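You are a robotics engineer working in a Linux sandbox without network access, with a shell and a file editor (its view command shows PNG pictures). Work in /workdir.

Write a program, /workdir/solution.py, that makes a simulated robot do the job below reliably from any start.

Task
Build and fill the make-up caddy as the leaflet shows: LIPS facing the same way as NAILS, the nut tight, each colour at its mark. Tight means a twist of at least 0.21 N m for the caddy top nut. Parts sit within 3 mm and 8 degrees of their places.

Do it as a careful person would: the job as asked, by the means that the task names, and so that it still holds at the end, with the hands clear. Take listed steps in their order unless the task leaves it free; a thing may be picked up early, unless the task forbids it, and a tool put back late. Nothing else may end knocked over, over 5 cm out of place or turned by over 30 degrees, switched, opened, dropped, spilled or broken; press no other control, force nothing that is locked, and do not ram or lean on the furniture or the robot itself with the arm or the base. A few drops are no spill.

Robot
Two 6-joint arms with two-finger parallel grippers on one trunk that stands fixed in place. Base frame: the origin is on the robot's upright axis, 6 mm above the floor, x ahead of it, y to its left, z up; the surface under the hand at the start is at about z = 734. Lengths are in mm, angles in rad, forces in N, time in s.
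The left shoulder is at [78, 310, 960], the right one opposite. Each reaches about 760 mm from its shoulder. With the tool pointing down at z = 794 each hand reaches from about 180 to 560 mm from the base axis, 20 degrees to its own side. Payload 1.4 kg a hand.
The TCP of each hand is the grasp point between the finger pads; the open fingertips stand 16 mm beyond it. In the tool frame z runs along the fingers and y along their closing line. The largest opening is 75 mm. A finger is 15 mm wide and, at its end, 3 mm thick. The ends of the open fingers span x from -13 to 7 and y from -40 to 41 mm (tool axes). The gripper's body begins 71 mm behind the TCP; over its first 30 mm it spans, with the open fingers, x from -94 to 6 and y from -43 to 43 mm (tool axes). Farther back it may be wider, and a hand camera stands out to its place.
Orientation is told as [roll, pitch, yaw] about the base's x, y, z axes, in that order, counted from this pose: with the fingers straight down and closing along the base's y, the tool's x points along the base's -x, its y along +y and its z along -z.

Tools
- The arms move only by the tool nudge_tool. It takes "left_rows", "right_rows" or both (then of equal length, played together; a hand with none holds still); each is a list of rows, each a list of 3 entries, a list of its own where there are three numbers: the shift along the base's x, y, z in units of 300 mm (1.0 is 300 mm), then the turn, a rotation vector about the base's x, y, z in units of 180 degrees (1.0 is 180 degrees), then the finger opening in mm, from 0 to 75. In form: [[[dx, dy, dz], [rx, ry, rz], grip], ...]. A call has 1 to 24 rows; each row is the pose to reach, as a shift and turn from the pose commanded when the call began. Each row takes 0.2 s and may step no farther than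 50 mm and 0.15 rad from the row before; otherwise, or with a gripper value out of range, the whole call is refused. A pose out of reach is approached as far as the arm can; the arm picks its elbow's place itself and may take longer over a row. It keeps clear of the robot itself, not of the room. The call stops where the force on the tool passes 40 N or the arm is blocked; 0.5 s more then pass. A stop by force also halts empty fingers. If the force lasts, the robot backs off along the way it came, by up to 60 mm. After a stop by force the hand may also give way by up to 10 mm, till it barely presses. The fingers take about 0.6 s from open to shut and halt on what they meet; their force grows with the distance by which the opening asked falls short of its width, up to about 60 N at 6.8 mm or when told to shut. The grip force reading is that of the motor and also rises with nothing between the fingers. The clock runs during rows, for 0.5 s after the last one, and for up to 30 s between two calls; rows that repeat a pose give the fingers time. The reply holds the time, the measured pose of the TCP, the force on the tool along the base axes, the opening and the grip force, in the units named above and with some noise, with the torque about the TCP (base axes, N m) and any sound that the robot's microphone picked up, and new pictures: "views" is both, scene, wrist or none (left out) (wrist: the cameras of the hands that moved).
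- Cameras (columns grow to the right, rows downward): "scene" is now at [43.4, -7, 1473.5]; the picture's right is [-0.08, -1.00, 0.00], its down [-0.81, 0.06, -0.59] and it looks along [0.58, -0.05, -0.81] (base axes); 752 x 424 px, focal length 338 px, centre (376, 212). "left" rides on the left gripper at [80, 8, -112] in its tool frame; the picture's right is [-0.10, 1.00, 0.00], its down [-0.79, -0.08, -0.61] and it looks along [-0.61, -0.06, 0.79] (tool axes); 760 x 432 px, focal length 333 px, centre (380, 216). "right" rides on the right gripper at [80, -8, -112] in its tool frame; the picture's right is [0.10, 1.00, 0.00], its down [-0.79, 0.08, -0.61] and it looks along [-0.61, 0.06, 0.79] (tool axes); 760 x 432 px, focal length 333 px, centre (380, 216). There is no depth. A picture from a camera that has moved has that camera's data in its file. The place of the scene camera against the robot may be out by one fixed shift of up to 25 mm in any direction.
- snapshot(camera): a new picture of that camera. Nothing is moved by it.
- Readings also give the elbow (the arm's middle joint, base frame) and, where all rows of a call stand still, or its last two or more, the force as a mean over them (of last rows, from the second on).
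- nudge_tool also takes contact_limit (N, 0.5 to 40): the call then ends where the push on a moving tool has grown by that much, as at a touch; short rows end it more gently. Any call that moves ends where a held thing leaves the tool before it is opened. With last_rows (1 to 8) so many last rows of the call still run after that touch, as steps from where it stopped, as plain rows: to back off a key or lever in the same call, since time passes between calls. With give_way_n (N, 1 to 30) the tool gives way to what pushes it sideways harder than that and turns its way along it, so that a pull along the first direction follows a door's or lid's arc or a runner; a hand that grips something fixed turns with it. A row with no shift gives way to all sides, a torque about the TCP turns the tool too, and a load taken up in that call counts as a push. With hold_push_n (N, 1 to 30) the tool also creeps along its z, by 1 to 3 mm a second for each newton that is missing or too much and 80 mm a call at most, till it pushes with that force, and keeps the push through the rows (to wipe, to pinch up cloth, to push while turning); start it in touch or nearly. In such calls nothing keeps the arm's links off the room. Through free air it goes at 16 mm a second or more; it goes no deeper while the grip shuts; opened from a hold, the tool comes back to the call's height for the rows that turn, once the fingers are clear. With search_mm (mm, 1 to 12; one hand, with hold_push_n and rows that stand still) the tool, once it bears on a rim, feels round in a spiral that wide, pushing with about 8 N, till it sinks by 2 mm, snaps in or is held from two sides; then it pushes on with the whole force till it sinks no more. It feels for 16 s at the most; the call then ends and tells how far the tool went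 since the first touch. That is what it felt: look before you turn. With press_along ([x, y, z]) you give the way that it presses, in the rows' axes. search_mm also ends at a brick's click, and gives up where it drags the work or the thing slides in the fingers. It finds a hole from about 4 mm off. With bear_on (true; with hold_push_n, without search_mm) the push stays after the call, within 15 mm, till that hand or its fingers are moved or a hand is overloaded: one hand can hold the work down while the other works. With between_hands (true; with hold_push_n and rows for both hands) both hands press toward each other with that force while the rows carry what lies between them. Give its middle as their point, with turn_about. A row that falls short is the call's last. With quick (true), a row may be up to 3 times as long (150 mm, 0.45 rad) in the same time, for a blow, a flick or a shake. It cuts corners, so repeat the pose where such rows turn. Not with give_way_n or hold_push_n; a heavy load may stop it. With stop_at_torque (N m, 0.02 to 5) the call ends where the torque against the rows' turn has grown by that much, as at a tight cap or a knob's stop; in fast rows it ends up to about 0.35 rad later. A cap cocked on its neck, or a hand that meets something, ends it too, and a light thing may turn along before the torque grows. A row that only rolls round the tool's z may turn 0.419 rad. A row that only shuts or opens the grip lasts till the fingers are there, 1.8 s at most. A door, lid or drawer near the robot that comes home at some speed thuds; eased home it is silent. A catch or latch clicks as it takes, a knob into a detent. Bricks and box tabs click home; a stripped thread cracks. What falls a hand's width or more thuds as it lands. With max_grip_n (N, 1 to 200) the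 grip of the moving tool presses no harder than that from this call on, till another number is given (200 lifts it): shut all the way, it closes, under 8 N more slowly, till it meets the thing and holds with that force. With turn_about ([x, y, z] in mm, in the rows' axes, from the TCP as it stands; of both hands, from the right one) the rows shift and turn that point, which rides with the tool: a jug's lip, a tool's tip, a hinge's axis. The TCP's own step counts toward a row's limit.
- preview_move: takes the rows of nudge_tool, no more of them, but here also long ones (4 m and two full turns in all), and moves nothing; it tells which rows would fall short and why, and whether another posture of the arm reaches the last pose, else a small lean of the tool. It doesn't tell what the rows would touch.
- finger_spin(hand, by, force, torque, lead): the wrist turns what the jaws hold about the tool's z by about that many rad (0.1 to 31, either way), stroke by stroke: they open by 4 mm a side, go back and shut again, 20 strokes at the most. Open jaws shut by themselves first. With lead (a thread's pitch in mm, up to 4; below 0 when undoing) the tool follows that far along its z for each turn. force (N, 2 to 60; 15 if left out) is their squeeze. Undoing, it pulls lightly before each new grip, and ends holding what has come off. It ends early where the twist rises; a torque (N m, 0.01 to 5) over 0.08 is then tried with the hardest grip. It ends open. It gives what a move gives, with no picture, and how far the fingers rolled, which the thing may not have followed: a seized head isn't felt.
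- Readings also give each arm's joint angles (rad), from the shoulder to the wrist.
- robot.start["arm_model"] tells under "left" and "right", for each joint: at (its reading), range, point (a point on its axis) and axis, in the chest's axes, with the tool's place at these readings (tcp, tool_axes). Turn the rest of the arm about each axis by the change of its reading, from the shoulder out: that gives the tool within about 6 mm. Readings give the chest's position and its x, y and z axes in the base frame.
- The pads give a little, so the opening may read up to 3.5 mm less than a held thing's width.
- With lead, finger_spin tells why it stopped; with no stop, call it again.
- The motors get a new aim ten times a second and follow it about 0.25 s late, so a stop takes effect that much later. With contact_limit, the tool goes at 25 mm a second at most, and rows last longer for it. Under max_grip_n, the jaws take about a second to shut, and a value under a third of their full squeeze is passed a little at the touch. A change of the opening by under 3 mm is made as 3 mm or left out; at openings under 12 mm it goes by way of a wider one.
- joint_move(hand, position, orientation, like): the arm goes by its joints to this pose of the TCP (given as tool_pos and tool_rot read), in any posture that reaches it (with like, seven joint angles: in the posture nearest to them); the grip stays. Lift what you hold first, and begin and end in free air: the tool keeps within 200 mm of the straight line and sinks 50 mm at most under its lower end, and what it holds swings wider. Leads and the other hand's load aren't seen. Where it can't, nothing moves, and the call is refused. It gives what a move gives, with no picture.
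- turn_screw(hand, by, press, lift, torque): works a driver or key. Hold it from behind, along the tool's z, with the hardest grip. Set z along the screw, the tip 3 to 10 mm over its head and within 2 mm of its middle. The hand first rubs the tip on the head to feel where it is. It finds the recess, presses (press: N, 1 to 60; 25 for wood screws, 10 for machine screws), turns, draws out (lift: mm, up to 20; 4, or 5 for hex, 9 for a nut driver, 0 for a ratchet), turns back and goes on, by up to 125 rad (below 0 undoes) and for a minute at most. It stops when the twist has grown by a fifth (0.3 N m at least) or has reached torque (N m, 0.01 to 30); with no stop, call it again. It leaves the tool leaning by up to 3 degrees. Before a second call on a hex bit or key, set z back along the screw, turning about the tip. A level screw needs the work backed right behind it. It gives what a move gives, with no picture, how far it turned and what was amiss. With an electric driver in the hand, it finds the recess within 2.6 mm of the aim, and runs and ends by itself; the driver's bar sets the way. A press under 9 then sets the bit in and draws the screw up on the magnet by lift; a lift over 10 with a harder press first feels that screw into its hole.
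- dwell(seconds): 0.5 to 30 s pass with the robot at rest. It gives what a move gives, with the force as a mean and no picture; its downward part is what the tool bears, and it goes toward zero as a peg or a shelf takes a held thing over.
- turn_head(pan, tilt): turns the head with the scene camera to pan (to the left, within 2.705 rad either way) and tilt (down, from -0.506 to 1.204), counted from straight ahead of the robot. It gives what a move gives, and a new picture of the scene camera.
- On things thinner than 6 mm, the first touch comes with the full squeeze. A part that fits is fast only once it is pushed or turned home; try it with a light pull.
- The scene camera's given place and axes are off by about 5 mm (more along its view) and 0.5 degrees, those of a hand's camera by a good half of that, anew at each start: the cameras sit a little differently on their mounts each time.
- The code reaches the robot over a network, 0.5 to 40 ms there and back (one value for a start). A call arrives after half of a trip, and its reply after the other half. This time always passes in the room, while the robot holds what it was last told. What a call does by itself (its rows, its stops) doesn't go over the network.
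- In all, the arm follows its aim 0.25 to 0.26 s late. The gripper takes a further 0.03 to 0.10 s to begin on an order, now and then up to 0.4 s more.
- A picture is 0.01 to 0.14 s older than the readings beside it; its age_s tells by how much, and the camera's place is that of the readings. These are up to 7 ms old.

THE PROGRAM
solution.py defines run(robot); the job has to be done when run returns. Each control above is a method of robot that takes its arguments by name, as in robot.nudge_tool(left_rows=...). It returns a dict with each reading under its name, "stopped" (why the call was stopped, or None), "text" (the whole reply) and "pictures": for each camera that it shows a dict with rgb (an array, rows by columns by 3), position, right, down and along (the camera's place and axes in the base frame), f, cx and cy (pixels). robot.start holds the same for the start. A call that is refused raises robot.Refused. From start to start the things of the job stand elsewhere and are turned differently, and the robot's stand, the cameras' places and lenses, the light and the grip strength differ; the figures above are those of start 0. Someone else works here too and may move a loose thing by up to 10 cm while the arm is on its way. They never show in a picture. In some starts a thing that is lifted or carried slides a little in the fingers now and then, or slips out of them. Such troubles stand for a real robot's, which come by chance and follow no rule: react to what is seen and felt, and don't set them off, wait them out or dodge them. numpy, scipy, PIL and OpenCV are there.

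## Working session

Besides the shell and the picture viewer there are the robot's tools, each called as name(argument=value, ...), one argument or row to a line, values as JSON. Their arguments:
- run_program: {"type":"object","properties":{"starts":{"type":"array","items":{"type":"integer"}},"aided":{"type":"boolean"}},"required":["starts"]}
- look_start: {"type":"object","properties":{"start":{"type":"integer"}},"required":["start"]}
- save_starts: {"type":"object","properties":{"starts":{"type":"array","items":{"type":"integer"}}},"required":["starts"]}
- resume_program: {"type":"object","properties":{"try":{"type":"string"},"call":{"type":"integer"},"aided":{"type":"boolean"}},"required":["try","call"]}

Start 0 reads:
t: 0.0
left_tool_pos: [277.5, 445.1, 1008.7]
left_tool_rot: [0.001, 0.007, 0.007]
left_contact_force: [0.1, 0.4, -0.4]
left_ft_torque: [0.01, -0.03, 0.0]
left_finger_gap: 75.1
left_grip_force: 0.1
left_joint angles: [-0.506, 0.112, 0.0, 1.595, 1.44, 1.576, -0.499]
left_elbow: [103.2, 324.0, 1222.0]
right_tool_pos: [248.6, -482.8, 1024.9]
right_tool_rot: [-0.012, 0.007, -0.004]
right_contact_force: [-0.2, 0.3, -0.6]
right_ft_torque: [-0.01, 0.0, 0.01]
right_finger_gap: 75.1
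right_grip_force: 0.1
right_joint angles: [-0.658, 0.103, 0.0, 1.541, 1.497, 1.585, -0.654]
right_elbow: [97.0, -329.2, 1222.9]
chest position: [0.0, -0.0, 959.9]
chest axes: [[1.0, -0.0003, 0.0], [0.0003, 1.0, 0.0], [0.0, 0.0, 1.0]]
head pan, tilt: [-0.079, 0.946]
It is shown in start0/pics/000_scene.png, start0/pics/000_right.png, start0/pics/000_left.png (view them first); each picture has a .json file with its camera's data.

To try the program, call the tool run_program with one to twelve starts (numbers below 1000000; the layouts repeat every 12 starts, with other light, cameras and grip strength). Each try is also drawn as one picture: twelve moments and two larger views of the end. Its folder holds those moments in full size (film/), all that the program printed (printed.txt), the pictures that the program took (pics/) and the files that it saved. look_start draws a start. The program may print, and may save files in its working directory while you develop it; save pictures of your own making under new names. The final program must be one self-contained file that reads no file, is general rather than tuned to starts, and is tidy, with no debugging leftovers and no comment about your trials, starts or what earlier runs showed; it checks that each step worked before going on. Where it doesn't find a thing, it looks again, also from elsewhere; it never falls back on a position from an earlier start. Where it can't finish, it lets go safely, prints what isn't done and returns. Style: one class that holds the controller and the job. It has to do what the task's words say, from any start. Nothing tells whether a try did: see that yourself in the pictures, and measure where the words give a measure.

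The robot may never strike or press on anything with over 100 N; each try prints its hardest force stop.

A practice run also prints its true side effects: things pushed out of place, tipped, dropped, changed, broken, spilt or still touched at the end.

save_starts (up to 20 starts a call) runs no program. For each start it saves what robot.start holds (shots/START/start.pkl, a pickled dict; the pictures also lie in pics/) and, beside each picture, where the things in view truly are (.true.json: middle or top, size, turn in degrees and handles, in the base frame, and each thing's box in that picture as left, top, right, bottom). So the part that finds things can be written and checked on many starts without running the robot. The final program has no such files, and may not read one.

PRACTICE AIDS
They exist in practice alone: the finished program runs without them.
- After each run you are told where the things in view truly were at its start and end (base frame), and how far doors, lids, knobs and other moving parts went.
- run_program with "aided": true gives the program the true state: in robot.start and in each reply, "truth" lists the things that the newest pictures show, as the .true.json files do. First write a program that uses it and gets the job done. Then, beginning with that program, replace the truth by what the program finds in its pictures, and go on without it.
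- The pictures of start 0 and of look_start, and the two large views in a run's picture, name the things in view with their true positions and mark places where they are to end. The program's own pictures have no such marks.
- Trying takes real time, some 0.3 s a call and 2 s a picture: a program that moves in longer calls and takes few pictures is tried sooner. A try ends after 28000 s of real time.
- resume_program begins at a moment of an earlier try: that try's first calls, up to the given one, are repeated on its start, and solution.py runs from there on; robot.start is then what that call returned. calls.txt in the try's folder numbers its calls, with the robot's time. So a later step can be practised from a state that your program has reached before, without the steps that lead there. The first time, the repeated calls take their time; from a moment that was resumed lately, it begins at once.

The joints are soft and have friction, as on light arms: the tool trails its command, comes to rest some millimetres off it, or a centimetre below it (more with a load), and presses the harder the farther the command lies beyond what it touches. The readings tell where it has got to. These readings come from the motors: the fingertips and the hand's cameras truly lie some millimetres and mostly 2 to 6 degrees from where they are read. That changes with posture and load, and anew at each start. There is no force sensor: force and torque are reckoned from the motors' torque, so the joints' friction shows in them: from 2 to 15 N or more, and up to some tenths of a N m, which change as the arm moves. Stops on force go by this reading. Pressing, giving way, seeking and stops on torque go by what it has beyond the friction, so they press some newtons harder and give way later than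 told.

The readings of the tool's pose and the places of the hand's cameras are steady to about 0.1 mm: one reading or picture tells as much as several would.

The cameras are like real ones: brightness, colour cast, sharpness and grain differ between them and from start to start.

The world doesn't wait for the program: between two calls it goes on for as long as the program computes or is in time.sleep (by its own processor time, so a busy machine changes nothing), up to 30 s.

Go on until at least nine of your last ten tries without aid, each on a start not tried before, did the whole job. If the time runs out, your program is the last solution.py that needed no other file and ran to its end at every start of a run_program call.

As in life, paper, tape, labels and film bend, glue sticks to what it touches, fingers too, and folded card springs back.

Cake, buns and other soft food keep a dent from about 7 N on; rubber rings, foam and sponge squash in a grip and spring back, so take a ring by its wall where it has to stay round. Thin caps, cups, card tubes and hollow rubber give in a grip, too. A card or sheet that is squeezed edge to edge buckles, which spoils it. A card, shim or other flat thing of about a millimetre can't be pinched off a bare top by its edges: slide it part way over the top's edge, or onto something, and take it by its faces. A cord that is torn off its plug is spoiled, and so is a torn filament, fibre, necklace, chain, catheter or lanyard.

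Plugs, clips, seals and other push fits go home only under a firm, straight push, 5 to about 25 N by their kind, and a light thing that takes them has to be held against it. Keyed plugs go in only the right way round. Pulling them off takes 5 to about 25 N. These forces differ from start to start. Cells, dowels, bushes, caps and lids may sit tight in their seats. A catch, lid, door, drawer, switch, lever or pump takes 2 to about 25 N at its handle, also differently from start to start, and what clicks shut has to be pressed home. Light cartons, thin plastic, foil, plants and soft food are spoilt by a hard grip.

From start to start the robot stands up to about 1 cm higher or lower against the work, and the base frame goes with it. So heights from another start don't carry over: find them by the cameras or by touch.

```bash
cd /workdir; ls -laR . | head -50; cat start0/pics/*.json; nproc; free -g; python3 -V; pip list 2>/dev/null
```

```text
.:
total 16
drwxr-xr-x  4 agent agent 4096 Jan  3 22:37 .
drwxr-xr-x 22 root  root  4096 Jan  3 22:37 ..
drwxr-xr-x  2 agent agent 4096 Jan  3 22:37 pics
drwxr-xr-x  3 agent agent 4096 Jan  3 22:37 start0

./pics:
total 8
drwxr-xr-x 2 agent agent 4096 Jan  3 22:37 .
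drwxr-xr-x 4 agent agent 4096 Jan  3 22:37 ..

./start0:
total 12
drwxr-xr-x 3 agent agent 4096 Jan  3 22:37 .
drwxr-xr-x 4 agent agent 4096 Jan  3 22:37 ..
drwxr-xr-x 2 agent agent 4096 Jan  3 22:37 pics

./start0/pics:
total 1488
drwxr-xr-x 2 agent agent   4096 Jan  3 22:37 .
drwxr-xr-x 3 agent agent   4096 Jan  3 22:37 ..
-rw-r--r-- 1 agent agent    197 Jan  1  1970 000_left.json
-rw-r--r-- 1 agent agent 511680 Jan  1  1970 000_left.png
-rw-r--r-- 1 agent agent    197 Jan  1  1970 000_right.json
-rw-r--r-- 1 agent agent 445097 Jan  1  1970 000_right.png
-rw-r--r-- 1 agent agent    194 Jan  1  1970 000_scene.json
-rw-r--r-- 1 agent agent 542028 Jan  1  1970 000_scene.png
{"position": [196.9, 451.8, 1119.9], "right": [0.0921, 0.9957, 0.0008], "down": [0.7915, -0.0736, 0.6068], "along": [0.6043, -0.0552, -0.7948], "f": 333.0, "cx": 380.0, "cy": 216.0, "age_s": 0.082}{"position": [169.6, -487.9, 1136.5], "right": [-0.0938, 0.9956, -0.0123], "down": [0.7917, 0.082, 0.6054], "along": [0.6037, 0.0471, -0.7958], "f": 333.0, "cx": 380.0, "cy": 216.0, "age_s": 0.087}{"position": [43.4, -7.0, 1473.5], "right": [-0.0786, -0.9969, 0.0], "down": [-0.8081, 0.0637, -0.5856], "along": [0.5838, -0.046, -0.8106], "f": 338.0, "cx": 376.0, "cy": 212.0, "age_s": 0.082}2
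               total        used        free      shared  buff/cache   available
Mem:               3           0           3           0           0           3
Swap:              0           0           0
Python 3.13.15
```

View /workdir/start0/pics/000_scene.png

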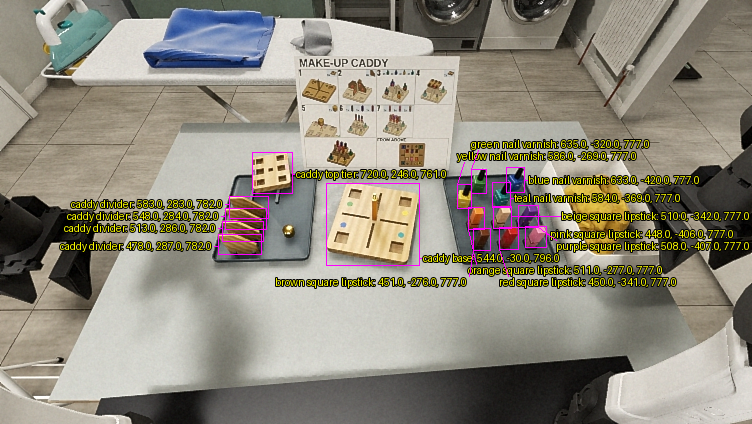

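View /workdir/start0/pics/000_right.png

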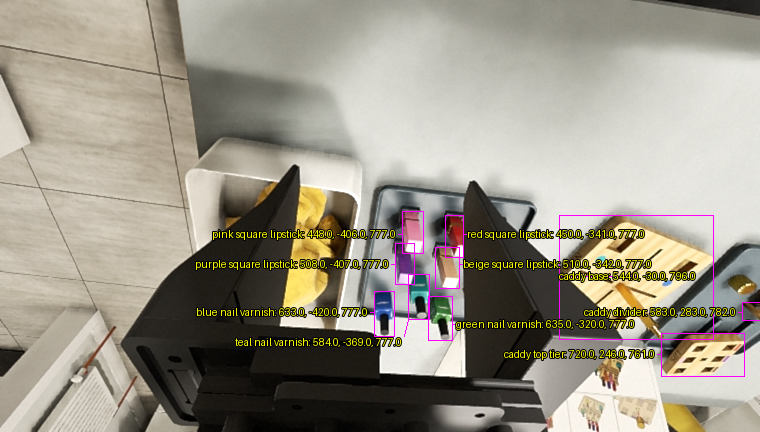

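View /workdir/start0/pics/000_left.png

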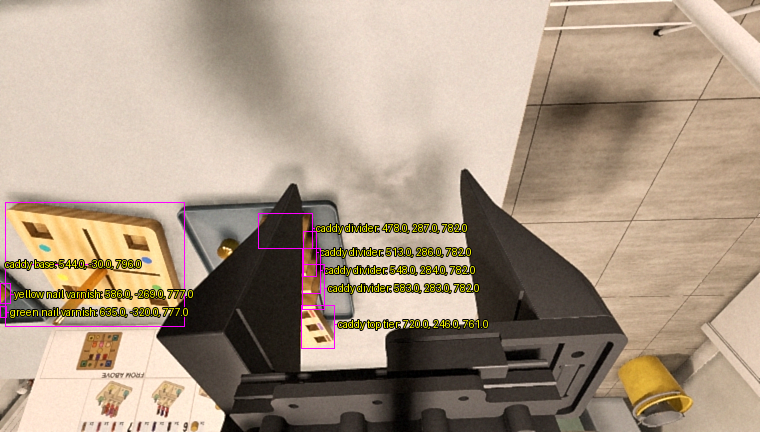

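save_starts(
  starts=[0,1,2,3,4,5,6,7,8,9,10,11,12,13,14,15,16,17,18,19],
)

```text
shots/0: start.pkl, pics/000_scene.true.json, pics/000_right.true.json, pics/000_left.true.json
shots/1: start.pkl, pics/000_scene.true.json, pics/000_right.true.json, pics/000_left.true.json
shots/2: start.pkl, pics/000_scene.true.json, pics/000_right.true.json, pics/000_left.true.json
shots/3: start.pkl, pics/000_scene.true.json, pics/000_right.true.json, pics/000_left.true.json
shots/4: start.pkl, pics/000_scene.true.json, pics/000_right.true.json, pics/000_left.true.json
shots/5: start.pkl, pics/000_scene.true.json, pics/000_right.true.json, pics/000_left.true.json
shots/6: start.pkl, pics/000_scene.true.json, pics/000_right.true.json, pics/000_left.true.json
shots/7: start.pkl, pics/000_scene.true.json, pics/000_right.true.json, pics/000_left.true.json
shots/8: start.pkl, pics/000_scene.true.json, pics/000_right.true.json, pics/000_left.true.json
shots/9: start.pkl, pics/000_scene.true.json, pics/000_right.true.json, pics/000_left.true.json
shots/10: start.pkl, pics/000_scene.true.json, pics/000_right.true.json, pics/000_left.true.json
shots/11: start.pkl, pics/000_scene.true.json, pics/000_right.true.json, pics/000_left.true.json
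shots/12: start.pkl, pics/000_scene.true.json, pics/000_right.true.json, pics/000_left.true.json
shots/13: start.pkl, pics/000_scene.true.json, pics/000_right.true.json, pics/000_left.true.json
shots/14: start.pkl, pics/000_scene.true.json, pics/000_right.true.json, pics/000_left.true.json
shots/15: start.pkl, pics/000_scene.true.json, pics/000_right.true.json, pics/000_left.true.json
shots/16: start.pkl, pics/000_scene.true.json, pics/000_right.true.json, pics/000_left.true.json
shots/17: start.pkl, pics/000_scene.true.json, pics/000_right.true.json, pics/000_left.true.json
shots/18: start.pkl, pics/000_scene.true.json, pics/000_right.true.json, pics/000_left.true.json
shots/19: start.pkl, pics/000_scene.true.json, pics/000_right.true.json, pics/000_left.true.json
```

```bash
cd /workdir; ls -R shots | head -30; cat shots/0/pics/*scene.true.json; python3 -c "
import pickle
d=pickle.load(open('shots/0/start.pkl','rb'))
for k,v in d.items():
    if k!='pictures': print(k,v)
import cv2,scipy,numpy;print(cv2.__version__,scipy.__version__,numpy.__version__)
"; python3 -c "import matplotlib"; python3 -c "import torch"; python3 -c "import sklearn"; which gcc g++ cc
```

```text
shots:
0
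1
10
11
12
13
14
15
16
17
18
19
2
3
4
5
6
7
8
9

shots/0:
pics
start.pkl

shots/0/pics:
000_left.json
000_left.png
000_left.true.json
{"time_s": 0.0, "things": [{"name": "caddy base", "centre": [544.0, -30.0, 796.0], "size": [210.0, 200.0, 124.0], "yaw": -16.0, "tilt": 0, "foot_top_z": [734.0, 858.0], "box": [326, 183, 419, 265]}, {"name": "caddy divider", "centre": [478.0, 287.0, 782.0], "size": [72.0, 6.0, 85.0], "yaw": -93.0, "tilt": 0, "foot_top_z": [740.0, 825.0], "box": [218, 234, 261, 254]}, {"name": "caddy divider", "centre": [513.0, 286.0, 782.0], "size": [72.0, 6.0, 85.0], "yaw": -93.0, "tilt": 0, "foot_top_z": [740.0, 825.0], "box": [222, 221, 263, 241]}, {"name": "caddy divider", "centre": [548.0, 284.0, 782.0], "size": [72.0, 6.0, 85.0], "yaw": -93.0, "tilt": 0, "foot_top_z": [740.0, 825.0], "box": [225, 208, 266, 229]}, {"name": "caddy divider", "centre": [583.0, 283.0, 782.0], "size": [72.0, 6.0, 85.0], "yaw": -93.0, "tilt": 0, "foot_top_z": [740.0, 825.0], "box": [229, 196, 268, 218]}, {"name": "teal nail varnish", "centre": [584.0, -369.0, 777.0], "size": [30.0, 30.0, 74.0], "yaw": -83.0, "tilt": 0, "foot_top_z": [740.0, 814.0], "box": [492, 182, 510, 207]}, {"name": "yellow nail varnish", "centre": [586.0, -269.0, 777.0], "size": [30.0, 30.0, 74.0], "yaw": -103.0, "tilt": 0, "foot_top_z": [740.0, 814.0], "box": [457, 184, 471, 208]}, {"name": "blue nail varnish", "centre": [633.0, -420.0, 777.0], "size": [30.0, 30.0, 74.0], "yaw": -76.0, "tilt": 0, "foot_top_z": [740.0, 814.0], "box": [506, 167, 524, 192]}, {"name": "green nail varnish", "centre": [635.0, -320.0, 777.0], "size": [30.0, 30.0, 74.0], "yaw": -96.0, "tilt": 0, "foot_top_z": [740.0, 814.0], "box": [471, 169, 486, 193]}, {"name": "caddy top tier", "centre": [720.0, 246.0, 761.0], "size": [120.0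, 100.0, 18.0], "yaw": 9.0, "tilt": 0, "foot_top_z": [752.0, 770.0], "box": [252, 152, 292, 193]}, {"name": "beige square lipstick", "centre": [510.0, -342.0, 777.0], "size": [20.0, 20.0, 74.0], "yaw": -91.0, "tilt": 0, "foot_top_z": [740.0, 814.0], "box": [493, 206, 511, 228]}, {"name": "pink square lipstick", "centre": [448.0, -406.0, 777.0], "size": [20.0, 20.0, 74.0], "yaw": -91.0, "tilt": 0, "foot_top_z": [740.0, 814.0], "box": [525, 226, 546, 247]}, {"name": "orange square lipstick", "centre": [511.0, -277.0, 777.0], "size": [20.0, 20.0, 74.0], "yaw": -91.0, "tilt": 0, "foot_top_z": [740.0, 814.0], "box": [468, 207, 484, 229]}, {"name": "red square lipstick", "centre": [450.0, -341.0, 777.0], "size": [20.0, 20.0, 74.0], "yaw": -91.0, "tilt": 0, "foot_top_z": [740.0, 814.0], "box": [499, 227, 518, 249]}, {"name": "purple square lipstick", "centre": [508.0, -407.0, 777.0], "size": [20.0, 20.0, 74.0], "yaw": -91.0, "tilt": 0, "foot_top_z": [740.0, 814.0], "box": [518, 205, 538, 227]}, {"name": "brown square lipstick", "centre": [451.0, -276.0, 777.0], "size": [20.0, 20.0, 74.0], "yaw": -91.0, "tilt": 0, "foot_top_z": [740.0, 814.0], "box": [473, 228, 490, 250]}]}stopped None
text t: 0.0
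left_tool_pos: [277.5, 445.1, 1008.7]
left_tool_rot: [0.001, 0.007, 0.007]
left_contact_force: [0.1, 0.4, -0.4]
left_ft_torque: [0.01, -0.03, 0.0]
left_finger_gap: 75.1
left_grip_force: 0.1
left_joint angles: [-0.506, 0.112, 0.0, 1.595, 1.44, 1.576, -0.499]
left_elbow: [103.2, 324.0, 1222.0]
right_tool_pos: [248.6, -482.8, 1024.9]
right_tool_rot: [-0.012, 0.007, -0.004]
right_contact_force: [-0.2, 0.3, -0.6]
right_ft_torque: [-0.01, 0.0, 0.01]
right_finger_gap: 75.1
right_grip_force: 0.1
right_joint angles: [-0.658, 0.103, 0.0, 1.541, 1.497, 1.585, -0.654]
right_elbow: [97.0, -329.2, 1222.9]
chest position: [0.0, -0.0, 959.9]
chest axes: [[1.0, -0.0003, 0.0], [0.0003, 1.0, 0.0], [0.0, 0.0, 1.0]]
head pan, tilt: [-0.079, 0.946]
t 0.0
left_tool_pos [277.5, 445.1, 1008.7]
left_tool_rot [0.001, 0.007, 0.007]
left_contact_force [0.1, 0.4, -0.4]
left_ft_torque [0.01, -0.03, 0.0]
left_finger_gap 75.1
left_grip_force 0.1
left_joint angles [-0.506, 0.112, 0.0, 1.595, 1.44, 1.576, -0.499]
left_elbow [103.2, 324.0, 1222.0]
right_tool_pos [248.6, -482.8, 1024.9]
right_tool_rot [-0.012, 0.007, -0.004]
right_contact_force [-0.2, 0.3, -0.6]
right_ft_torque [-0.01, 0.0, 0.01]
right_finger_gap 75.1
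right_grip_force 0.1
right_joint angles [-0.658, 0.103, 0.0, 1.541, 1.497, 1.585, -0.654]
right_elbow [97.0, -329.2, 1222.9]
chest position [0.0, -0.0, 959.9]
chest axes [[1.0, -0.0003, 0.0], [0.0003, 1.0, 0.0], [0.0, 0.0, 1.0]]
head pan, tilt [-0.079, 0.946]
arm_model {'left': {'at': [-0.50562, 0.11205, 0.0, 1.59436, 1.44025, 1.57533, -0.49899], 'range': [[-2.58309, 3.01942], [-1.53589, 2.05949], [0.0, 0.0], [0.03491, 3.05433], [-1.53589, 1.53589], [0.03491, 3.10669], [-2.05949, 2.05949]], 'point': [[60.0, 300.0, -40.9], [77.5, 309.7, 0.0], [77.5, 309.7, 0.0], [103.3, 324.0, 262.3], [322.8, 445.4, 288.7], [357.0, 464.4, 214.5], [322.2, 445.3, 179.4]], 'axis': [[0.0, 0.0, -1.0], [-0.4843, 0.8749, 0.0], [0.0, 0.0, 0.0], [-0.4843, 0.8749, 0.0], [-0.4843, 0.8749, 0.0], [0.8749, 0.4843, -0.005], [0.0065, -0.0016, 1.0]], 'slides': [False, False, False, False, False, False, False], 'tcp': [277.4, 445.3, 48.7], 'tool_axes': [[-1.0, -0.0066, 0.0065], [-0.0066, 1.0, 0.0016], [-0.0065, 0.0016, -1.0]]}, 'right': {'at': [-0.65781, 0.1021, 0.0, 1.5406, 1.49697, 1.58563, -0.65502], 'range': [[-2.58309, 3.01942], [-1.53589, 2.05949], [0.0, 0.0], [0.03491, 3.05433], [-1.53589, 1.53589], [0.03491, 3.10669], [-2.05949, 2.05949]], 'point': [[60.0, -300.0, -40.9], [75.8, -312.2, 0.0], [75.8, -312.2, 0.0], [97.1, -328.7, 262.6], [293.9, -480.7, 304.9], [325.3, -505.0, 230.9], [293.8, -481.3, 195.6]], 'axis': [[0.0, 0.0, 1.0], [0.6114, 0.7913, 0.0], [0.0, 0.0, 0.0], [0.6114, 0.7913, 0.0], [0.6114, 0.7913, 0.0], [-0.7913, 0.6114, -0.0019], [-0.0075, -0.0128, -0.9999]], 'slides': [False, False, False, False, False, False, False], 'tcp': [248.8, -482.8, 64.9], 'tool_axes': [[-1.0, 0.0029, 0.0075], [0.0028, 0.9999, -0.0129], [-0.0075, -0.0128, -0.9999]]}}
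4.12.0 1.16.1 2.3.5Traceback (most recent call last):
  File "<string>", line 1, in <module>
    import matplotlib
ModuleNotFoundError: No module named 'matplotlib'
Traceback (most recent call last):
  File "<string>", line 1, in <module>
    import torch
ModuleNotFoundError: No module named 'torch'
Traceback (most recent call last):
  File "<string>", line 1, in <module>
    import sklearn
ModuleNotFoundError: No module named 'sklearn'
which: no gcc in (/usr/local/sbin:/usr/local/bin:/usr/sbin:/usr/bin:/sbin:/bin)
which: no g++ in (/usr/local/sbin:/usr/local/bin:/usr/sbin:/usr/bin:/sbin:/bin)
which: no cc in (/usr/local/sbin:/usr/local/bin:/usr/sbin:/usr/bin:/sbin:/bin)
```

```bash
cd /workdir; mkdir -p dev v; cat > dev/m1.py <<'E'
import pickle,cv2,numpy as np,json
for g in range(3):
    ims=[]
    for s in range(4*g,4*g+4):
        d=pickle.load(open(f'shots/{s}/start.pkl','rb'))
        im=d['pictures']['scene']['rgb'][:,:,::-1]
        ims.append(im)
    cv2.imwrite(f'v/m{g}.png',np.vstack([np.hstack(ims[:2]),np.hstack(ims[2:])]))
d=pickle.load(open(f'shots/0/start.pkl','rb'))
im=d['pictures']['scene']['rgb'][:,:,::-1]
cv2.imwrite('v/a.png',cv2.resize(im[40:280,200:580],None,fx=4,fy=4,interpolation=cv2.INTER_CUBIC))
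for s in range(20):
    t=json.load(open(f'shots/{s}/pics/000_scene.true.json'))
    d=pickle.load(open(f'shots/{s}/start.pkl','rb'))
    print(s,d['head pan, tilt'],d['left_tool_pos'],d['right_tool_pos'],[ (k,v['f']) for k,v in d['pictures'].items()])
    if s<13:
      for x in t['things']: print('   ',x['name'],x['centre'],x['size'],x['yaw'],x['foot_top_z'], {k:v for k,v in x.items() if k not in('name','centre','size','yaw','foot_top_z','box','tilt')})
E
python3 dev/m1.py
```

```text
0 [-0.079, 0.946] [277.5, 445.1, 1008.7] [248.6, -482.8, 1024.9] [('scene', 338.0), ('right', 333.0), ('left', 333.0)]
    caddy base [544.0, -30.0, 796.0] [210.0, 200.0, 124.0] -16.0 [734.0, 858.0] {}
    caddy divider [478.0, 287.0, 782.0] [72.0, 6.0, 85.0] -93.0 [740.0, 825.0] {}
    caddy divider [513.0, 286.0, 782.0] [72.0, 6.0, 85.0] -93.0 [740.0, 825.0] {}
    caddy divider [548.0, 284.0, 782.0] [72.0, 6.0, 85.0] -93.0 [740.0, 825.0] {}
    caddy divider [583.0, 283.0, 782.0] [72.0, 6.0, 85.0] -93.0 [740.0, 825.0] {}
    teal nail varnish [584.0, -369.0, 777.0] [30.0, 30.0, 74.0] -83.0 [740.0, 814.0] {}
    yellow nail varnish [586.0, -269.0, 777.0] [30.0, 30.0, 74.0] -103.0 [740.0, 814.0] {}
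    blue nail varnish [633.0, -420.0, 777.0] [30.0, 30.0, 74.0] -76.0 [740.0, 814.0] {}
    green nail varnish [635.0, -320.0, 777.0] [30.0, 30.0, 74.0] -96.0 [740.0, 814.0] {}
    caddy top tier [720.0, 246.0, 761.0] [120.0, 100.0, 18.0] 9.0 [752.0, 770.0] {}
    beige square lipstick [510.0, -342.0, 777.0] [20.0, 20.0, 74.0] -91.0 [740.0, 814.0] {}
    pink square lipstick [448.0, -406.0, 777.0] [20.0, 20.0, 74.0] -91.0 [740.0, 814.0] {}
    orange square lipstick [511.0, -277.0, 777.0] [20.0, 20.0, 74.0] -91.0 [740.0, 814.0] {}
    red square lipstick [450.0, -341.0, 777.0] [20.0, 20.0, 74.0] -91.0 [740.0, 814.0] {}
    purple square lipstick [508.0, -407.0, 777.0] [20.0, 20.0, 74.0] -91.0 [740.0, 814.0] {}
    brown square lipstick [451.0, -276.0, 777.0] [20.0, 20.0, 74.0] -91.0 [740.0, 814.0] {}
1 [-0.503, 0.88] [312.3, 363.2, 959.9] [286.1, -271.3, 961.1] [('scene', 258.8), ('right', 333.0), ('left', 333.0)]
    caddy base [490.0, -249.0, 799.0] [210.0, 200.0, 124.0] -79.0 [737.0, 861.0] {}
    caddy divider [450.0, 95.0, 785.0] [72.0, 6.0, 85.0] -101.0 [743.0, 828.0] {}
    caddy divider [484.0, 88.0, 785.0] [72.0, 6.0, 85.0] -101.0 [743.0, 828.0] {}
    caddy divider [519.0, 81.0, 785.0] [72.0, 6.0, 85.0] -101.0 [743.0, 828.0] {}
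    caddy divider [553.0, 75.0, 785.0] [72.0, 6.0, 85.0] -101.0 [743.0, 828.0] {}
    teal nail varnish [446.0, -558.0, 780.0] [30.0, 30.0, 74.0] -100.0 [743.0, 817.0] {}
    yellow nail varnish [478.0, -463.0, 780.0] [30.0, 30.0, 74.0] -120.0 [743.0, 817.0] {}
    blue nail varnish [478.0, -621.0, 780.0] [30.0, 30.0, 74.0] -93.0 [743.0, 817.0] {}
    green nail varnish [510.0, -527.0, 780.0] [30.0, 30.0, 74.0] -113.0 [743.0, 817.0] {}
    caddy top tier [667.0, 134.0, 763.0] [120.0, 100.0, 18.0] 110.0 [737.0, 790.0] {}
    beige square lipstick [383.0, -511.0, 780.0] [20.0, 20.0, 74.0] -108.0 [743.0, 817.0] {}
    pink square lipstick [306.0, -553.0, 780.0] [20.0, 20.0, 74.0] -108.0 [743.0, 817.0] {}
    orange square lipstick [404.0, -449.0, 780.0] [20.0, 20.0, 74.0] -108.0 [743.0, 817.0] {}
    red square lipstick [326.0, -492.0, 780.0] [20.0, 20.0, 74.0] -108.0 [743.0, 817.0] {}
    purple square lipstick [363.0, -572.0, 780.0] [20.0, 20.0, 74.0] -108.0 [743.0, 817.0] {}
    brown square lipstick [347.0, -430.0, 780.0] [20.0, 20.0, 74.0] -108.0 [743.0, 817.0] {}
2 [0.368, 0.911] [306.3, 128.4, 1005.0] [273.6, -449.5, 969.7] [('scene', 280.5), ('right', 333.0), ('left', 333.0)]
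    caddy base [492.0, 22.0, 810.0] [210.0, 200.0, 124.0] -158.0 [747.0, 872.0] {}
    caddy divider [388.0, 367.0, 796.0] [72.0, 6.0, 85.0] -84.0 [753.0, 838.0] {}
    caddy divider [423.0, 371.0, 796.0] [72.0, 6.0, 85.0] -84.0 [753.0, 838.0] {}
    caddy divider [458.0, 374.0, 796.0] [72.0, 6.0, 85.0] -84.0 [753.0, 838.0] {}
    caddy divider [493.0, 378.0, 796.0] [72.0, 6.0, 85.0] -84.0 [753.0, 838.0] {}
    teal nail varnish [634.0, -260.0, 790.0] [30.0, 30.0, 74.0] -76.0 [753.0, 827.0] {}
    yellow nail varnish [624.0, -160.0, 790.0] [30.0, 30.0, 74.0] -96.0 [753.0, 827.0] {}
    blue nail varnish [688.0, -305.0, 790.0] [30.0, 30.0, 74.0] -69.0 [753.0, 827.0] {}
    green nail varnish [679.0, -205.0, 790.0] [30.0, 30.0, 74.0] -89.0 [753.0, 827.0] {}
    caddy top tier [580.0, 343.0, 774.0] [120.0, 100.0, 18.0] -99.0 [765.0, 783.0] {}
    beige square lipstick [557.0, -242.0, 790.0] [20.0, 20.0, 74.0] -84.0 [753.0, 827.0] {}
    pink square lipstick [503.0, -313.0, 790.0] [20.0, 20.0, 74.0] -84.0 [753.0, 827.0] {}
    orange square lipstick [550.0, -178.0, 790.0] [20.0, 20.0, 74.0] -84.0 [753.0, 827.0] {}
    red square lipstick [497.0, -248.0, 790.0] [20.0, 20.0, 74.0] -84.0 [753.0, 827.0] {}
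    purple square lipstick [563.0, -307.0, 790.0] [20.0, 20.0, 74.0] -84.0 [753.0, 827.0] {}
    brown square lipstick [491.0, -184.0, 790.0] [20.0, 20.0, 74.0] -84.0 [753.0, 827.0] {}
3 [0.14, 0.967] [310.9, 128.3, 970.6] [250.2, -484.0, 968.2] [('scene', 340.5), ('right', 333.0), ('left', 333.0)]
    caddy base [494.0, -63.0, 807.0] [210.0, 200.0, 124.0] -97.0 [745.0, 869.0] {}
    caddy divider [480.0, 280.0, 794.0] [72.0, 6.0, 85.0] -93.0 [751.0, 836.0] {}
    caddy divider [515.0, 278.0, 794.0] [72.0, 6.0, 85.0] -93.0 [751.0, 836.0] {}
    caddy divider [550.0, 276.0, 794.0] [72.0, 6.0, 85.0] -93.0 [751.0, 836.0] {}
    caddy divider [585.0, 275.0, 794.0] [72.0, 6.0, 85.0] -93.0 [751.0, 836.0] {}
    teal nail varnish [555.0, -355.0, 788.0] [30.0, 30.0, 74.0] -82.0 [751.0, 825.0] {}
    yellow nail varnish [555.0, -255.0, 788.0] [30.0, 30.0, 74.0] -102.0 [751.0, 825.0] {}
    blue nail varnish [605.0, -405.0, 788.0] [30.0, 30.0, 74.0] -75.0 [751.0, 825.0] {}
    green nail varnish [605.0, -305.0, 788.0] [30.0, 30.0, 74.0] -95.0 [751.0, 825.0] {}
    caddy top tier [683.0, 308.0, 772.0] [120.0, 100.0, 18.0] -43.0 [763.0, 781.0] {}
    beige square lipstick [480.0, -329.0, 788.0] [20.0, 20.0, 74.0] -90.0 [751.0, 825.0] {}
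    pink square lipstick [420.0, -394.0, 788.0] [20.0, 20.0, 74.0] -90.0 [751.0, 825.0] {}
    orange square lipstick [480.0, -264.0, 788.0] [20.0, 20.0, 74.0] -90.0 [751.0, 825.0] {}
    red square lipstick [420.0, -329.0, 788.0] [20.0, 20.0, 74.0] -90.0 [751.0, 825.0] {}
    purple square lipstick [480.0, -394.0, 788.0] [20.0, 20.0, 74.0] -90.0 [751.0, 825.0] {}
    brown square lipstick [420.0, -264.0, 788.0] [20.0, 20.0, 74.0] -90.0 [751.0, 825.0] {}
4 [0.18, 0.927] [320.7, 90.6, 955.9] [255.0, -476.4, 1002.7] [('scene', 256.0), ('right', 333.0), ('left', 333.0)]
    caddy base [505.0, -37.0, 792.0] [210.0, 200.0, 124.0] -107.0 [730.0, 854.0] {}
    caddy divider [407.0, 276.0, 779.0] [72.0, 6.0, 85.0] -83.0 [736.0, 821.0] {}
    caddy divider [441.0, 280.0, 779.0] [72.0, 6.0, 85.0] -83.0 [736.0, 821.0] {}
    caddy divider [476.0, 284.0, 779.0] [72.0, 6.0, 85.0] -83.0 [736.0, 821.0] {}
    caddy divider [511.0, 288.0, 779.0] [72.0, 6.0, 85.0] -83.0 [736.0, 821.0] {}
    teal nail varnish [632.0, -347.0, 773.0] [30.0, 30.0, 74.0] -77.0 [736.0, 810.0] {}
    yellow nail varnish [623.0, -248.0, 773.0] [30.0, 30.0, 74.0] -97.0 [736.0, 810.0] {}
    blue nail varnish [686.0, -392.0, 773.0] [30.0, 30.0, 74.0] -70.0 [736.0, 810.0] {}
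    green nail varnish [677.0, -293.0, 773.0] [30.0, 30.0, 74.0] -90.0 [736.0, 810.0] {}
    caddy top tier [622.0, 367.0, 757.0] [120.0, 100.0, 18.0] 28.0 [748.0, 766.0] {}
    beige square lipstick [555.0, -329.0, 773.0] [20.0, 20.0, 74.0] -85.0 [736.0, 810.0] {}
    pink square lipstick [501.0, -399.0, 773.0] [20.0, 20.0, 74.0] -85.0 [736.0, 810.0] {}
    orange square lipstick [549.0, -264.0, 773.0] [20.0, 20.0, 74.0] -85.0 [736.0, 810.0] {}
    red square lipstick [495.0, -334.0, 773.0] [20.0, 20.0, 74.0] -85.0 [736.0, 810.0] {}
    purple square lipstick [561.0, -394.0, 773.0] [20.0, 20.0, 74.0] -85.0 [736.0, 810.0] {}
    brown square lipstick [489.0, -270.0, 773.0] [20.0, 20.0, 74.0] -85.0 [736.0, 810.0] {}
5 [-0.023, 1.004] [299.1, 147.6, 1007.1] [274.7, -442.0, 997.7] [('scene', 292.4), ('right', 333.0), ('left', 333.0)]
    caddy base [476.0, 43.0, 803.0] [210.0, 200.0, 124.0] 135.0 [740.0, 865.0] {}
    caddy divider [434.0, 359.0, 789.0] [72.0, 6.0, 85.0] -88.0 [746.0, 831.0] {}
    caddy divider [469.0, 360.0, 789.0] [72.0, 6.0, 85.0] -88.0 [746.0, 831.0] {}
    caddy divider [504.0, 362.0, 789.0] [72.0, 6.0, 85.0] -88.0 [746.0, 831.0] {}
    caddy divider [539.0, 363.0, 789.0] [72.0, 6.0, 85.0] -88.0 [746.0, 831.0] {}
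    teal nail varnish [608.0, -267.0, 783.0] [30.0, 30.0, 74.0] -79.0 [746.0, 820.0] {}
    yellow nail varnish [603.0, -167.0, 783.0] [30.0, 30.0, 74.0] -99.0 [746.0, 820.0] {}
    blue nail varnish [660.0, -315.0, 783.0] [30.0, 30.0, 74.0] -72.0 [746.0, 820.0] {}
    green nail varnish [655.0, -215.0, 783.0] [30.0, 30.0, 74.0] -92.0 [746.0, 820.0] {}
    caddy top tier [628.0, 403.0, 767.0] [120.0, 100.0, 18.0] 57.0 [758.0, 776.0] {}
    beige square lipstick [532.0, -246.0, 783.0] [20.0, 20.0, 74.0] -87.0 [746.0, 820.0] {}
    pink square lipstick [475.0, -314.0, 783.0] [20.0, 20.0, 74.0] -87.0 [746.0, 820.0] {}
    orange square lipstick [528.0, -181.0, 783.0] [20.0, 20.0, 74.0] -87.0 [746.0, 820.0] {}
    red square lipstick [472.0, -249.0, 783.0] [20.0, 20.0, 74.0] -87.0 [746.0, 820.0] {}
    purple square lipstick [535.0, -311.0, 783.0] [20.0, 20.0, 74.0] -87.0 [746.0, 820.0] {}
    brown square lipstick [469.0, -184.0, 783.0] [20.0, 20.0, 74.0] -87.0 [746.0, 820.0] {}
6 [-0.236, 1.1] [273.7, 449.8, 956.4] [251.8, -474.9, 988.7] [('scene', 269.6), ('right', 333.0), ('left', 333.0)]
    caddy base [544.0, -52.0, 796.0] [210.0, 200.0, 124.0] -106.0 [734.0, 858.0] {}
    caddy divider [465.0, 296.0, 782.0] [72.0, 6.0, 85.0] -93.0 [740.0, 825.0] {}
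    caddy divider [500.0, 295.0, 782.0] [72.0, 6.0, 85.0] -93.0 [740.0, 825.0] {}
    caddy divider [535.0, 293.0, 782.0] [72.0, 6.0, 85.0] -93.0 [740.0, 825.0] {}
    caddy divider [570.0, 291.0, 782.0] [72.0, 6.0, 85.0] -93.0 [740.0, 825.0] {}
    teal nail varnish [572.0, -353.0, 777.0] [30.0, 30.0, 74.0] -78.0 [740.0, 814.0] {}
    yellow nail varnish [565.0, -253.0, 777.0] [30.0, 30.0, 74.0] -98.0 [740.0, 814.0] {}
    blue nail varnish [625.0, -399.0, 777.0] [30.0, 30.0, 74.0] -71.0 [740.0, 814.0] {}
    green nail varnish [618.0, -299.0, 777.0] [30.0, 30.0, 74.0] -91.0 [740.0, 814.0] {}
    caddy top tier [684.0, 343.0, 761.0] [120.0, 100.0, 18.0] -120.0 [752.0, 770.0] {}
    beige square lipstick [495.0, -333.0, 777.0] [20.0, 20.0, 74.0] -86.0 [740.0, 814.0] {}
    pink square lipstick [440.0, -402.0, 777.0] [20.0, 20.0, 74.0] -86.0 [740.0, 814.0] {}
    orange square lipstick [491.0, -268.0, 777.0] [20.0, 20.0, 74.0] -86.0 [740.0, 814.0] {}
    red square lipstick [435.0, -337.0, 777.0] [20.0, 20.0, 74.0] -86.0 [740.0, 814.0] {}
    purple square lipstick [500.0, -398.0, 777.0] [20.0, 20.0, 74.0] -86.0 [740.0, 814.0] {}
    brown square lipstick [431.0, -272.0, 777.0] [20.0, 20.0, 74.0] -86.0 [740.0, 814.0] {}
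7 [0.117, 0.833] [305.3, 138.4, 1012.0] [256.4, -472.8, 972.3] [('scene', 298.4), ('right', 333.0), ('left', 333.0)]
    caddy base [539.0, -39.0, 812.0] [210.0, 200.0, 124.0] 28.0 [750.0, 874.0] {}
    caddy divider [387.0, 303.0, 798.0] [72.0, 6.0, 85.0] -83.0 [756.0, 841.0] {}
    caddy divider [422.0, 307.0, 798.0] [72.0, 6.0, 85.0] -83.0 [756.0, 841.0] {}
    caddy divider [457.0, 311.0, 798.0] [72.0, 6.0, 85.0] -83.0 [756.0, 841.0] {}
    caddy divider [491.0, 316.0, 798.0] [72.0, 6.0, 85.0] -83.0 [756.0, 841.0] {}
    teal nail varnish [598.0, -332.0, 793.0] [30.0, 30.0, 74.0] -74.0 [756.0, 830.0] {}
    yellow nail varnish [584.0, -233.0, 793.0] [30.0, 30.0, 74.0] -94.0 [756.0, 830.0] {}
    blue nail varnish [654.0, -375.0, 793.0] [30.0, 30.0, 74.0] -67.0 [756.0, 830.0] {}
    green nail varnish [640.0, -276.0, 793.0] [30.0, 30.0, 74.0] -87.0 [756.0, 830.0] {}
    caddy top tier [582.0, 344.0, 777.0] [120.0, 100.0, 18.0] -146.0 [768.0, 786.0] {}
    beige square lipstick [520.0, -318.0, 793.0] [20.0, 20.0, 74.0] -82.0 [756.0, 830.0] {}
    pink square lipstick [469.0, -390.0, 793.0] [20.0, 20.0, 74.0] -82.0 [756.0, 830.0] {}
    orange square lipstick [511.0, -253.0, 793.0] [20.0, 20.0, 74.0] -82.0 [756.0, 830.0] {}
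    red square lipstick [461.0, -326.0, 793.0] [20.0, 20.0, 74.0] -82.0 [756.0, 830.0] {}
    purple square lipstick [529.0, -382.0, 793.0] [20.0, 20.0, 74.0] -82.0 [756.0, 830.0] {}
    brown square lipstick [452.0, -261.0, 793.0] [20.0, 20.0, 74.0] -82.0 [756.0, 830.0] {}
8 [-0.026, 0.997] [286.6, 424.6, 1001.8] [231.4, -495.6, 962.4] [('scene', 299.9), ('right', 333.0), ('left', 333.0)]
    caddy base [484.0, -96.0, 801.0] [210.0, 200.0, 124.0] 124.0 [738.0, 863.0] {}
    caddy divider [442.0, 240.0, 787.0] [72.0, 6.0, 85.0] -88.0 [744.0, 829.0] {}
    caddy divider [477.0, 241.0, 787.0] [72.0, 6.0, 85.0] -88.0 [744.0, 829.0] {}
    caddy divider [512.0, 243.0, 787.0] [72.0, 6.0, 85.0] -88.0 [744.0, 829.0] {}
    caddy divider [547.0, 244.0, 787.0] [72.0, 6.0, 85.0] -88.0 [744.0, 829.0] {}
    teal nail varnish [605.0, -402.0, 781.0] [30.0, 30.0, 74.0] -83.0 [744.0, 818.0] {}
    yellow nail varnish [607.0, -302.0, 781.0] [30.0, 30.0, 74.0] -103.0 [744.0, 818.0] {}
    blue nail varnish [654.0, -453.0, 781.0] [30.0, 30.0, 74.0] -76.0 [744.0, 818.0] {}
    green nail varnish [656.0, -353.0, 781.0] [30.0, 30.0, 74.0] -96.0 [744.0, 818.0] {}
    caddy top tier [692.0, 198.0, 765.0] [120.0, 100.0, 18.0] -179.0 [738.0, 792.0] {}
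    beige square lipstick [531.0, -376.0, 781.0] [20.0, 20.0, 74.0] -91.0 [744.0, 818.0] {}
    pink square lipstick [469.0, -439.0, 781.0] [20.0, 20.0, 74.0] -91.0 [744.0, 818.0] {}
    orange square lipstick [532.0, -311.0, 781.0] [20.0, 20.0, 74.0] -91.0 [744.0, 818.0] {}
    red square lipstick [471.0, -374.0, 781.0] [20.0, 20.0, 74.0] -91.0 [744.0, 818.0] {}
    purple square lipstick [529.0, -441.0, 781.0] [20.0, 20.0, 74.0] -91.0 [744.0, 818.0] {}
    brown square lipstick [472.0, -309.0, 781.0] [20.0, 20.0, 74.0] -91.0 [744.0, 818.0] {}
9 [0.108, 0.993] [307.5, 134.2, 955.4] [245.1, -477.8, 1021.6] [('scene', 298.5), ('right', 333.0), ('left', 333.0)]
    caddy base [494.0, -59.0, 792.0] [210.0, 200.0, 124.0] 109.0 [730.0, 854.0] {}
    caddy divider [343.0, 286.0, 779.0] [72.0, 6.0, 85.0] -69.0 [736.0, 821.0] {}
    caddy divider [376.0, 299.0, 779.0] [72.0, 6.0, 85.0] -69.0 [736.0, 821.0] {}
    caddy divider [409.0, 311.0, 779.0] [72.0, 6.0, 85.0] -69.0 [736.0, 821.0] {}
    caddy divider [441.0, 324.0, 779.0] [72.0, 6.0, 85.0] -69.0 [736.0, 821.0] {}
    teal nail varnish [643.0, -309.0, 773.0] [30.0, 30.0, 74.0] -70.0 [736.0, 810.0] {}
    yellow nail varnish [623.0, -211.0, 773.0] [30.0, 30.0, 74.0] -90.0 [736.0, 810.0] {}
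    blue nail varnish [702.0, -347.0, 773.0] [30.0, 30.0, 74.0] -63.0 [736.0, 810.0] {}
    green nail varnish [682.0, -249.0, 773.0] [30.0, 30.0, 74.0] -83.0 [736.0, 810.0] {}
    caddy top tier [574.0, 205.0, 757.0] [120.0, 100.0, 18.0] 14.0 [730.0, 783.0] {}
    beige square lipstick [565.0, -300.0, 773.0] [20.0, 20.0, 74.0] -78.0 [736.0, 810.0] {}
    pink square lipstick [519.0, -375.0, 773.0] [20.0, 20.0, 74.0] -78.0 [736.0, 810.0] {}
    orange square lipstick [551.0, -236.0, 773.0] [20.0, 20.0, 74.0] -78.0 [736.0, 810.0] {}
    red square lipstick [506.0, -312.0, 773.0] [20.0, 20.0, 74.0] -78.0 [736.0, 810.0] {}
    purple square lipstick [578.0, -363.0, 773.0] [20.0, 20.0, 74.0] -78.0 [736.0, 810.0] {}
    brown square lipstick [493.0, -248.0, 773.0] [20.0, 20.0, 74.0] -78.0 [736.0, 810.0] {}
10 [-0.178, 1.119] [296.2, 403.9, 963.5] [214.9, -513.3, 964.3] [('scene', 257.5), ('right', 333.0), ('left', 333.0)]
    caddy base [521.0, -185.0, 804.0] [210.0, 200.0, 124.0] -1.0 [741.0, 866.0] {}
    caddy divider [441.0, 237.0, 790.0] [72.0, 6.0, 85.0] -96.0 [747.0, 832.0] {}
    caddy divider [476.0, 234.0, 790.0] [72.0, 6.0, 85.0] -96.0 [747.0, 832.0] {}
    caddy divider [510.0, 230.0, 790.0] [72.0, 6.0, 85.0] -96.0 [747.0, 832.0] {}
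    caddy divider [545.0, 227.0, 790.0] [72.0, 6.0, 85.0] -96.0 [747.0, 832.0] {}
    teal nail varnish [542.0, -456.0, 784.0] [30.0, 30.0, 74.0] -87.0 [747.0, 821.0] {}
    yellow nail varnish [551.0, -357.0, 784.0] [30.0, 30.0, 74.0] -107.0 [747.0, 821.0] {}
    blue nail varnish [588.0, -510.0, 784.0] [30.0, 30.0, 74.0] -80.0 [747.0, 821.0] {}
    green nail varnish [596.0, -411.0, 784.0] [30.0, 30.0, 74.0] -100.0 [747.0, 821.0] {}
    caddy top tier [688.0, 189.0, 767.0] [120.0, 100.0, 18.0] -178.0 [741.0, 793.0] {}
    beige square lipstick [469.0, -425.0, 784.0] [20.0, 20.0, 74.0] -95.0 [747.0, 821.0] {}
    pink square lipstick [404.0, -484.0, 784.0] [20.0, 20.0, 74.0] -95.0 [747.0, 821.0] {}
    orange square lipstick [475.0, -360.0, 784.0] [20.0, 20.0, 74.0] -95.0 [747.0, 821.0] {}
    red square lipstick [410.0, -420.0, 784.0] [20.0, 20.0, 74.0] -95.0 [747.0, 821.0] {}
    purple square lipstick [464.0, -490.0, 784.0] [20.0, 20.0, 74.0] -95.0 [747.0, 821.0] {}
    brown square lipstick [415.0, -355.0, 784.0] [20.0, 20.0, 74.0] -95.0 [747.0, 821.0] {}
11 [0.103, 1.025] [304.3, 140.3, 973.2] [273.6, -443.7, 1000.2] [('scene', 317.6), ('right', 333.0), ('left', 333.0)]
    caddy base [508.0, 42.0, 810.0] [210.0, 200.0, 124.0] -162.0 [748.0, 872.0] {}
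    caddy divider [403.0, 356.0, 796.0] [72.0, 6.0, 85.0] -85.0 [754.0, 839.0] {}
    caddy divider [438.0, 359.0, 796.0] [72.0, 6.0, 85.0] -85.0 [754.0, 839.0] {}
    caddy divider [473.0, 361.0, 796.0] [72.0, 6.0, 85.0] -85.0 [754.0, 839.0] {}
    caddy divider [508.0, 364.0, 796.0] [72.0, 6.0, 85.0] -85.0 [754.0, 839.0] {}
    teal nail varnish [548.0, -287.0, 791.0] [30.0, 30.0, 74.0] -79.0 [754.0, 828.0] {}
    yellow nail varnish [543.0, -187.0, 791.0] [30.0, 30.0, 74.0] -99.0 [754.0, 828.0] {}
    blue nail varnish [600.0, -334.0, 791.0] [30.0, 30.0, 74.0] -72.0 [754.0, 828.0] {}
    green nail varnish [595.0, -234.0, 791.0] [30.0, 30.0, 74.0] -92.0 [754.0, 828.0] {}
    caddy top tier [603.0, 420.0, 775.0] [120.0, 100.0, 18.0] 146.0 [766.0, 784.0] {}
    beige square lipstick [472.0, -265.0, 791.0] [20.0, 20.0, 74.0] -87.0 [754.0, 828.0] {}
    pink square lipstick [415.0, -333.0, 791.0] [20.0, 20.0, 74.0] -87.0 [754.0, 828.0] {}
    orange square lipstick [468.0, -201.0, 791.0] [20.0, 20.0, 74.0] -87.0 [754.0, 828.0] {}
    red square lipstick [412.0, -268.0, 791.0] [20.0, 20.0, 74.0] -87.0 [754.0, 828.0] {}
    purple square lipstick [475.0, -330.0, 791.0] [20.0, 20.0, 74.0] -87.0 [754.0, 828.0] {}
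    brown square lipstick [408.0, -204.0, 791.0] [20.0, 20.0, 74.0] -87.0 [754.0, 828.0] {}
12 [-0.099, 0.794] [272.4, 443.1, 962.8] [245.8, -480.9, 967.6] [('scene', 351.1), ('right', 333.0), ('left', 333.0)]
    caddy base [544.0, -30.0, 802.0] [210.0, 200.0, 124.0] -16.0 [740.0, 864.0] {}
    caddy divider [478.0, 287.0, 789.0] [72.0, 6.0, 85.0] -93.0 [746.0, 831.0] {}
    caddy divider [513.0, 286.0, 789.0] [72.0, 6.0, 85.0] -93.0 [746.0, 831.0] {}
    caddy divider [548.0, 284.0, 789.0] [72.0, 6.0, 85.0] -93.0 [746.0, 831.0] {}
    caddy divider [583.0, 283.0, 789.0] [72.0, 6.0, 85.0] -93.0 [746.0, 831.0] {}
    teal nail varnish [584.0, -369.0, 783.0] [30.0, 30.0, 74.0] -83.0 [746.0, 820.0] {}
    yellow nail varnish [586.0, -269.0, 783.0] [30.0, 30.0, 74.0] -103.0 [746.0, 820.0] {}
    blue nail varnish [633.0, -420.0, 783.0] [30.0, 30.0, 74.0] -76.0 [746.0, 820.0] {}
    green nail varnish [635.0, -320.0, 783.0] [30.0, 30.0, 74.0] -96.0 [746.0, 820.0] {}
    caddy top tier [720.0, 246.0, 767.0] [120.0, 100.0, 18.0] 9.0 [758.0, 776.0] {}
    beige square lipstick [510.0, -342.0, 783.0] [20.0, 20.0, 74.0] -91.0 [746.0, 820.0] {}
    pink square lipstick [448.0, -406.0, 783.0] [20.0, 20.0, 74.0] -91.0 [746.0, 820.0] {}
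    orange square lipstick [511.0, -277.0, 783.0] [20.0, 20.0, 74.0] -91.0 [746.0, 820.0] {}
    red square lipstick [450.0, -341.0, 783.0] [20.0, 20.0, 74.0] -91.0 [746.0, 820.0] {}
    purple square lipstick [508.0, -407.0, 783.0] [20.0, 20.0, 74.0] -91.0 [746.0, 820.0] {}
    brown square lipstick [451.0, -276.0, 783.0] [20.0, 20.0, 74.0] -91.0 [746.0, 820.0] {}
13 [-0.314, 0.944] [312.2, 360.9, 972.3] [170.3, -535.7, 972.8] [('scene', 282.3), ('right', 333.0), ('left', 333.0)]
14 [0.335, 0.881] [308.0, 125.4, 957.4] [274.9, -451.1, 954.3] [('scene', 274.4), ('right', 333.0), ('left', 333.0)]
15 [-0.209, 0.897] [313.6, 116.1, 972.1] [247.4, -483.7, 969.5] [('scene', 254.7), ('right', 333.0), ('left', 333.0)]
16 [0.201, 1.002] [304.2, 135.0, 972.3] [254.8, -476.3, 1021.4] [('scene', 314.7), ('right', 333.0), ('left', 333.0)]
17 [0.073, 0.977] [335.6, 202.9, 963.3] [273.2, -445.4, 961.6] [('scene', 296.0), ('right', 333.0), ('left', 333.0)]
18 [-0.119, 0.93] [314.0, 112.6, 996.8] [253.6, -477.4, 1000.8] [('scene', 286.5), ('right', 333.0), ('left', 333.0)]
19 [0.133, 0.946] [250.9, 108.2, 1023.9] [255.3, -471.7, 971.5] [('scene', 267.9), ('right', 333.0), ('left', 333.0)]
```

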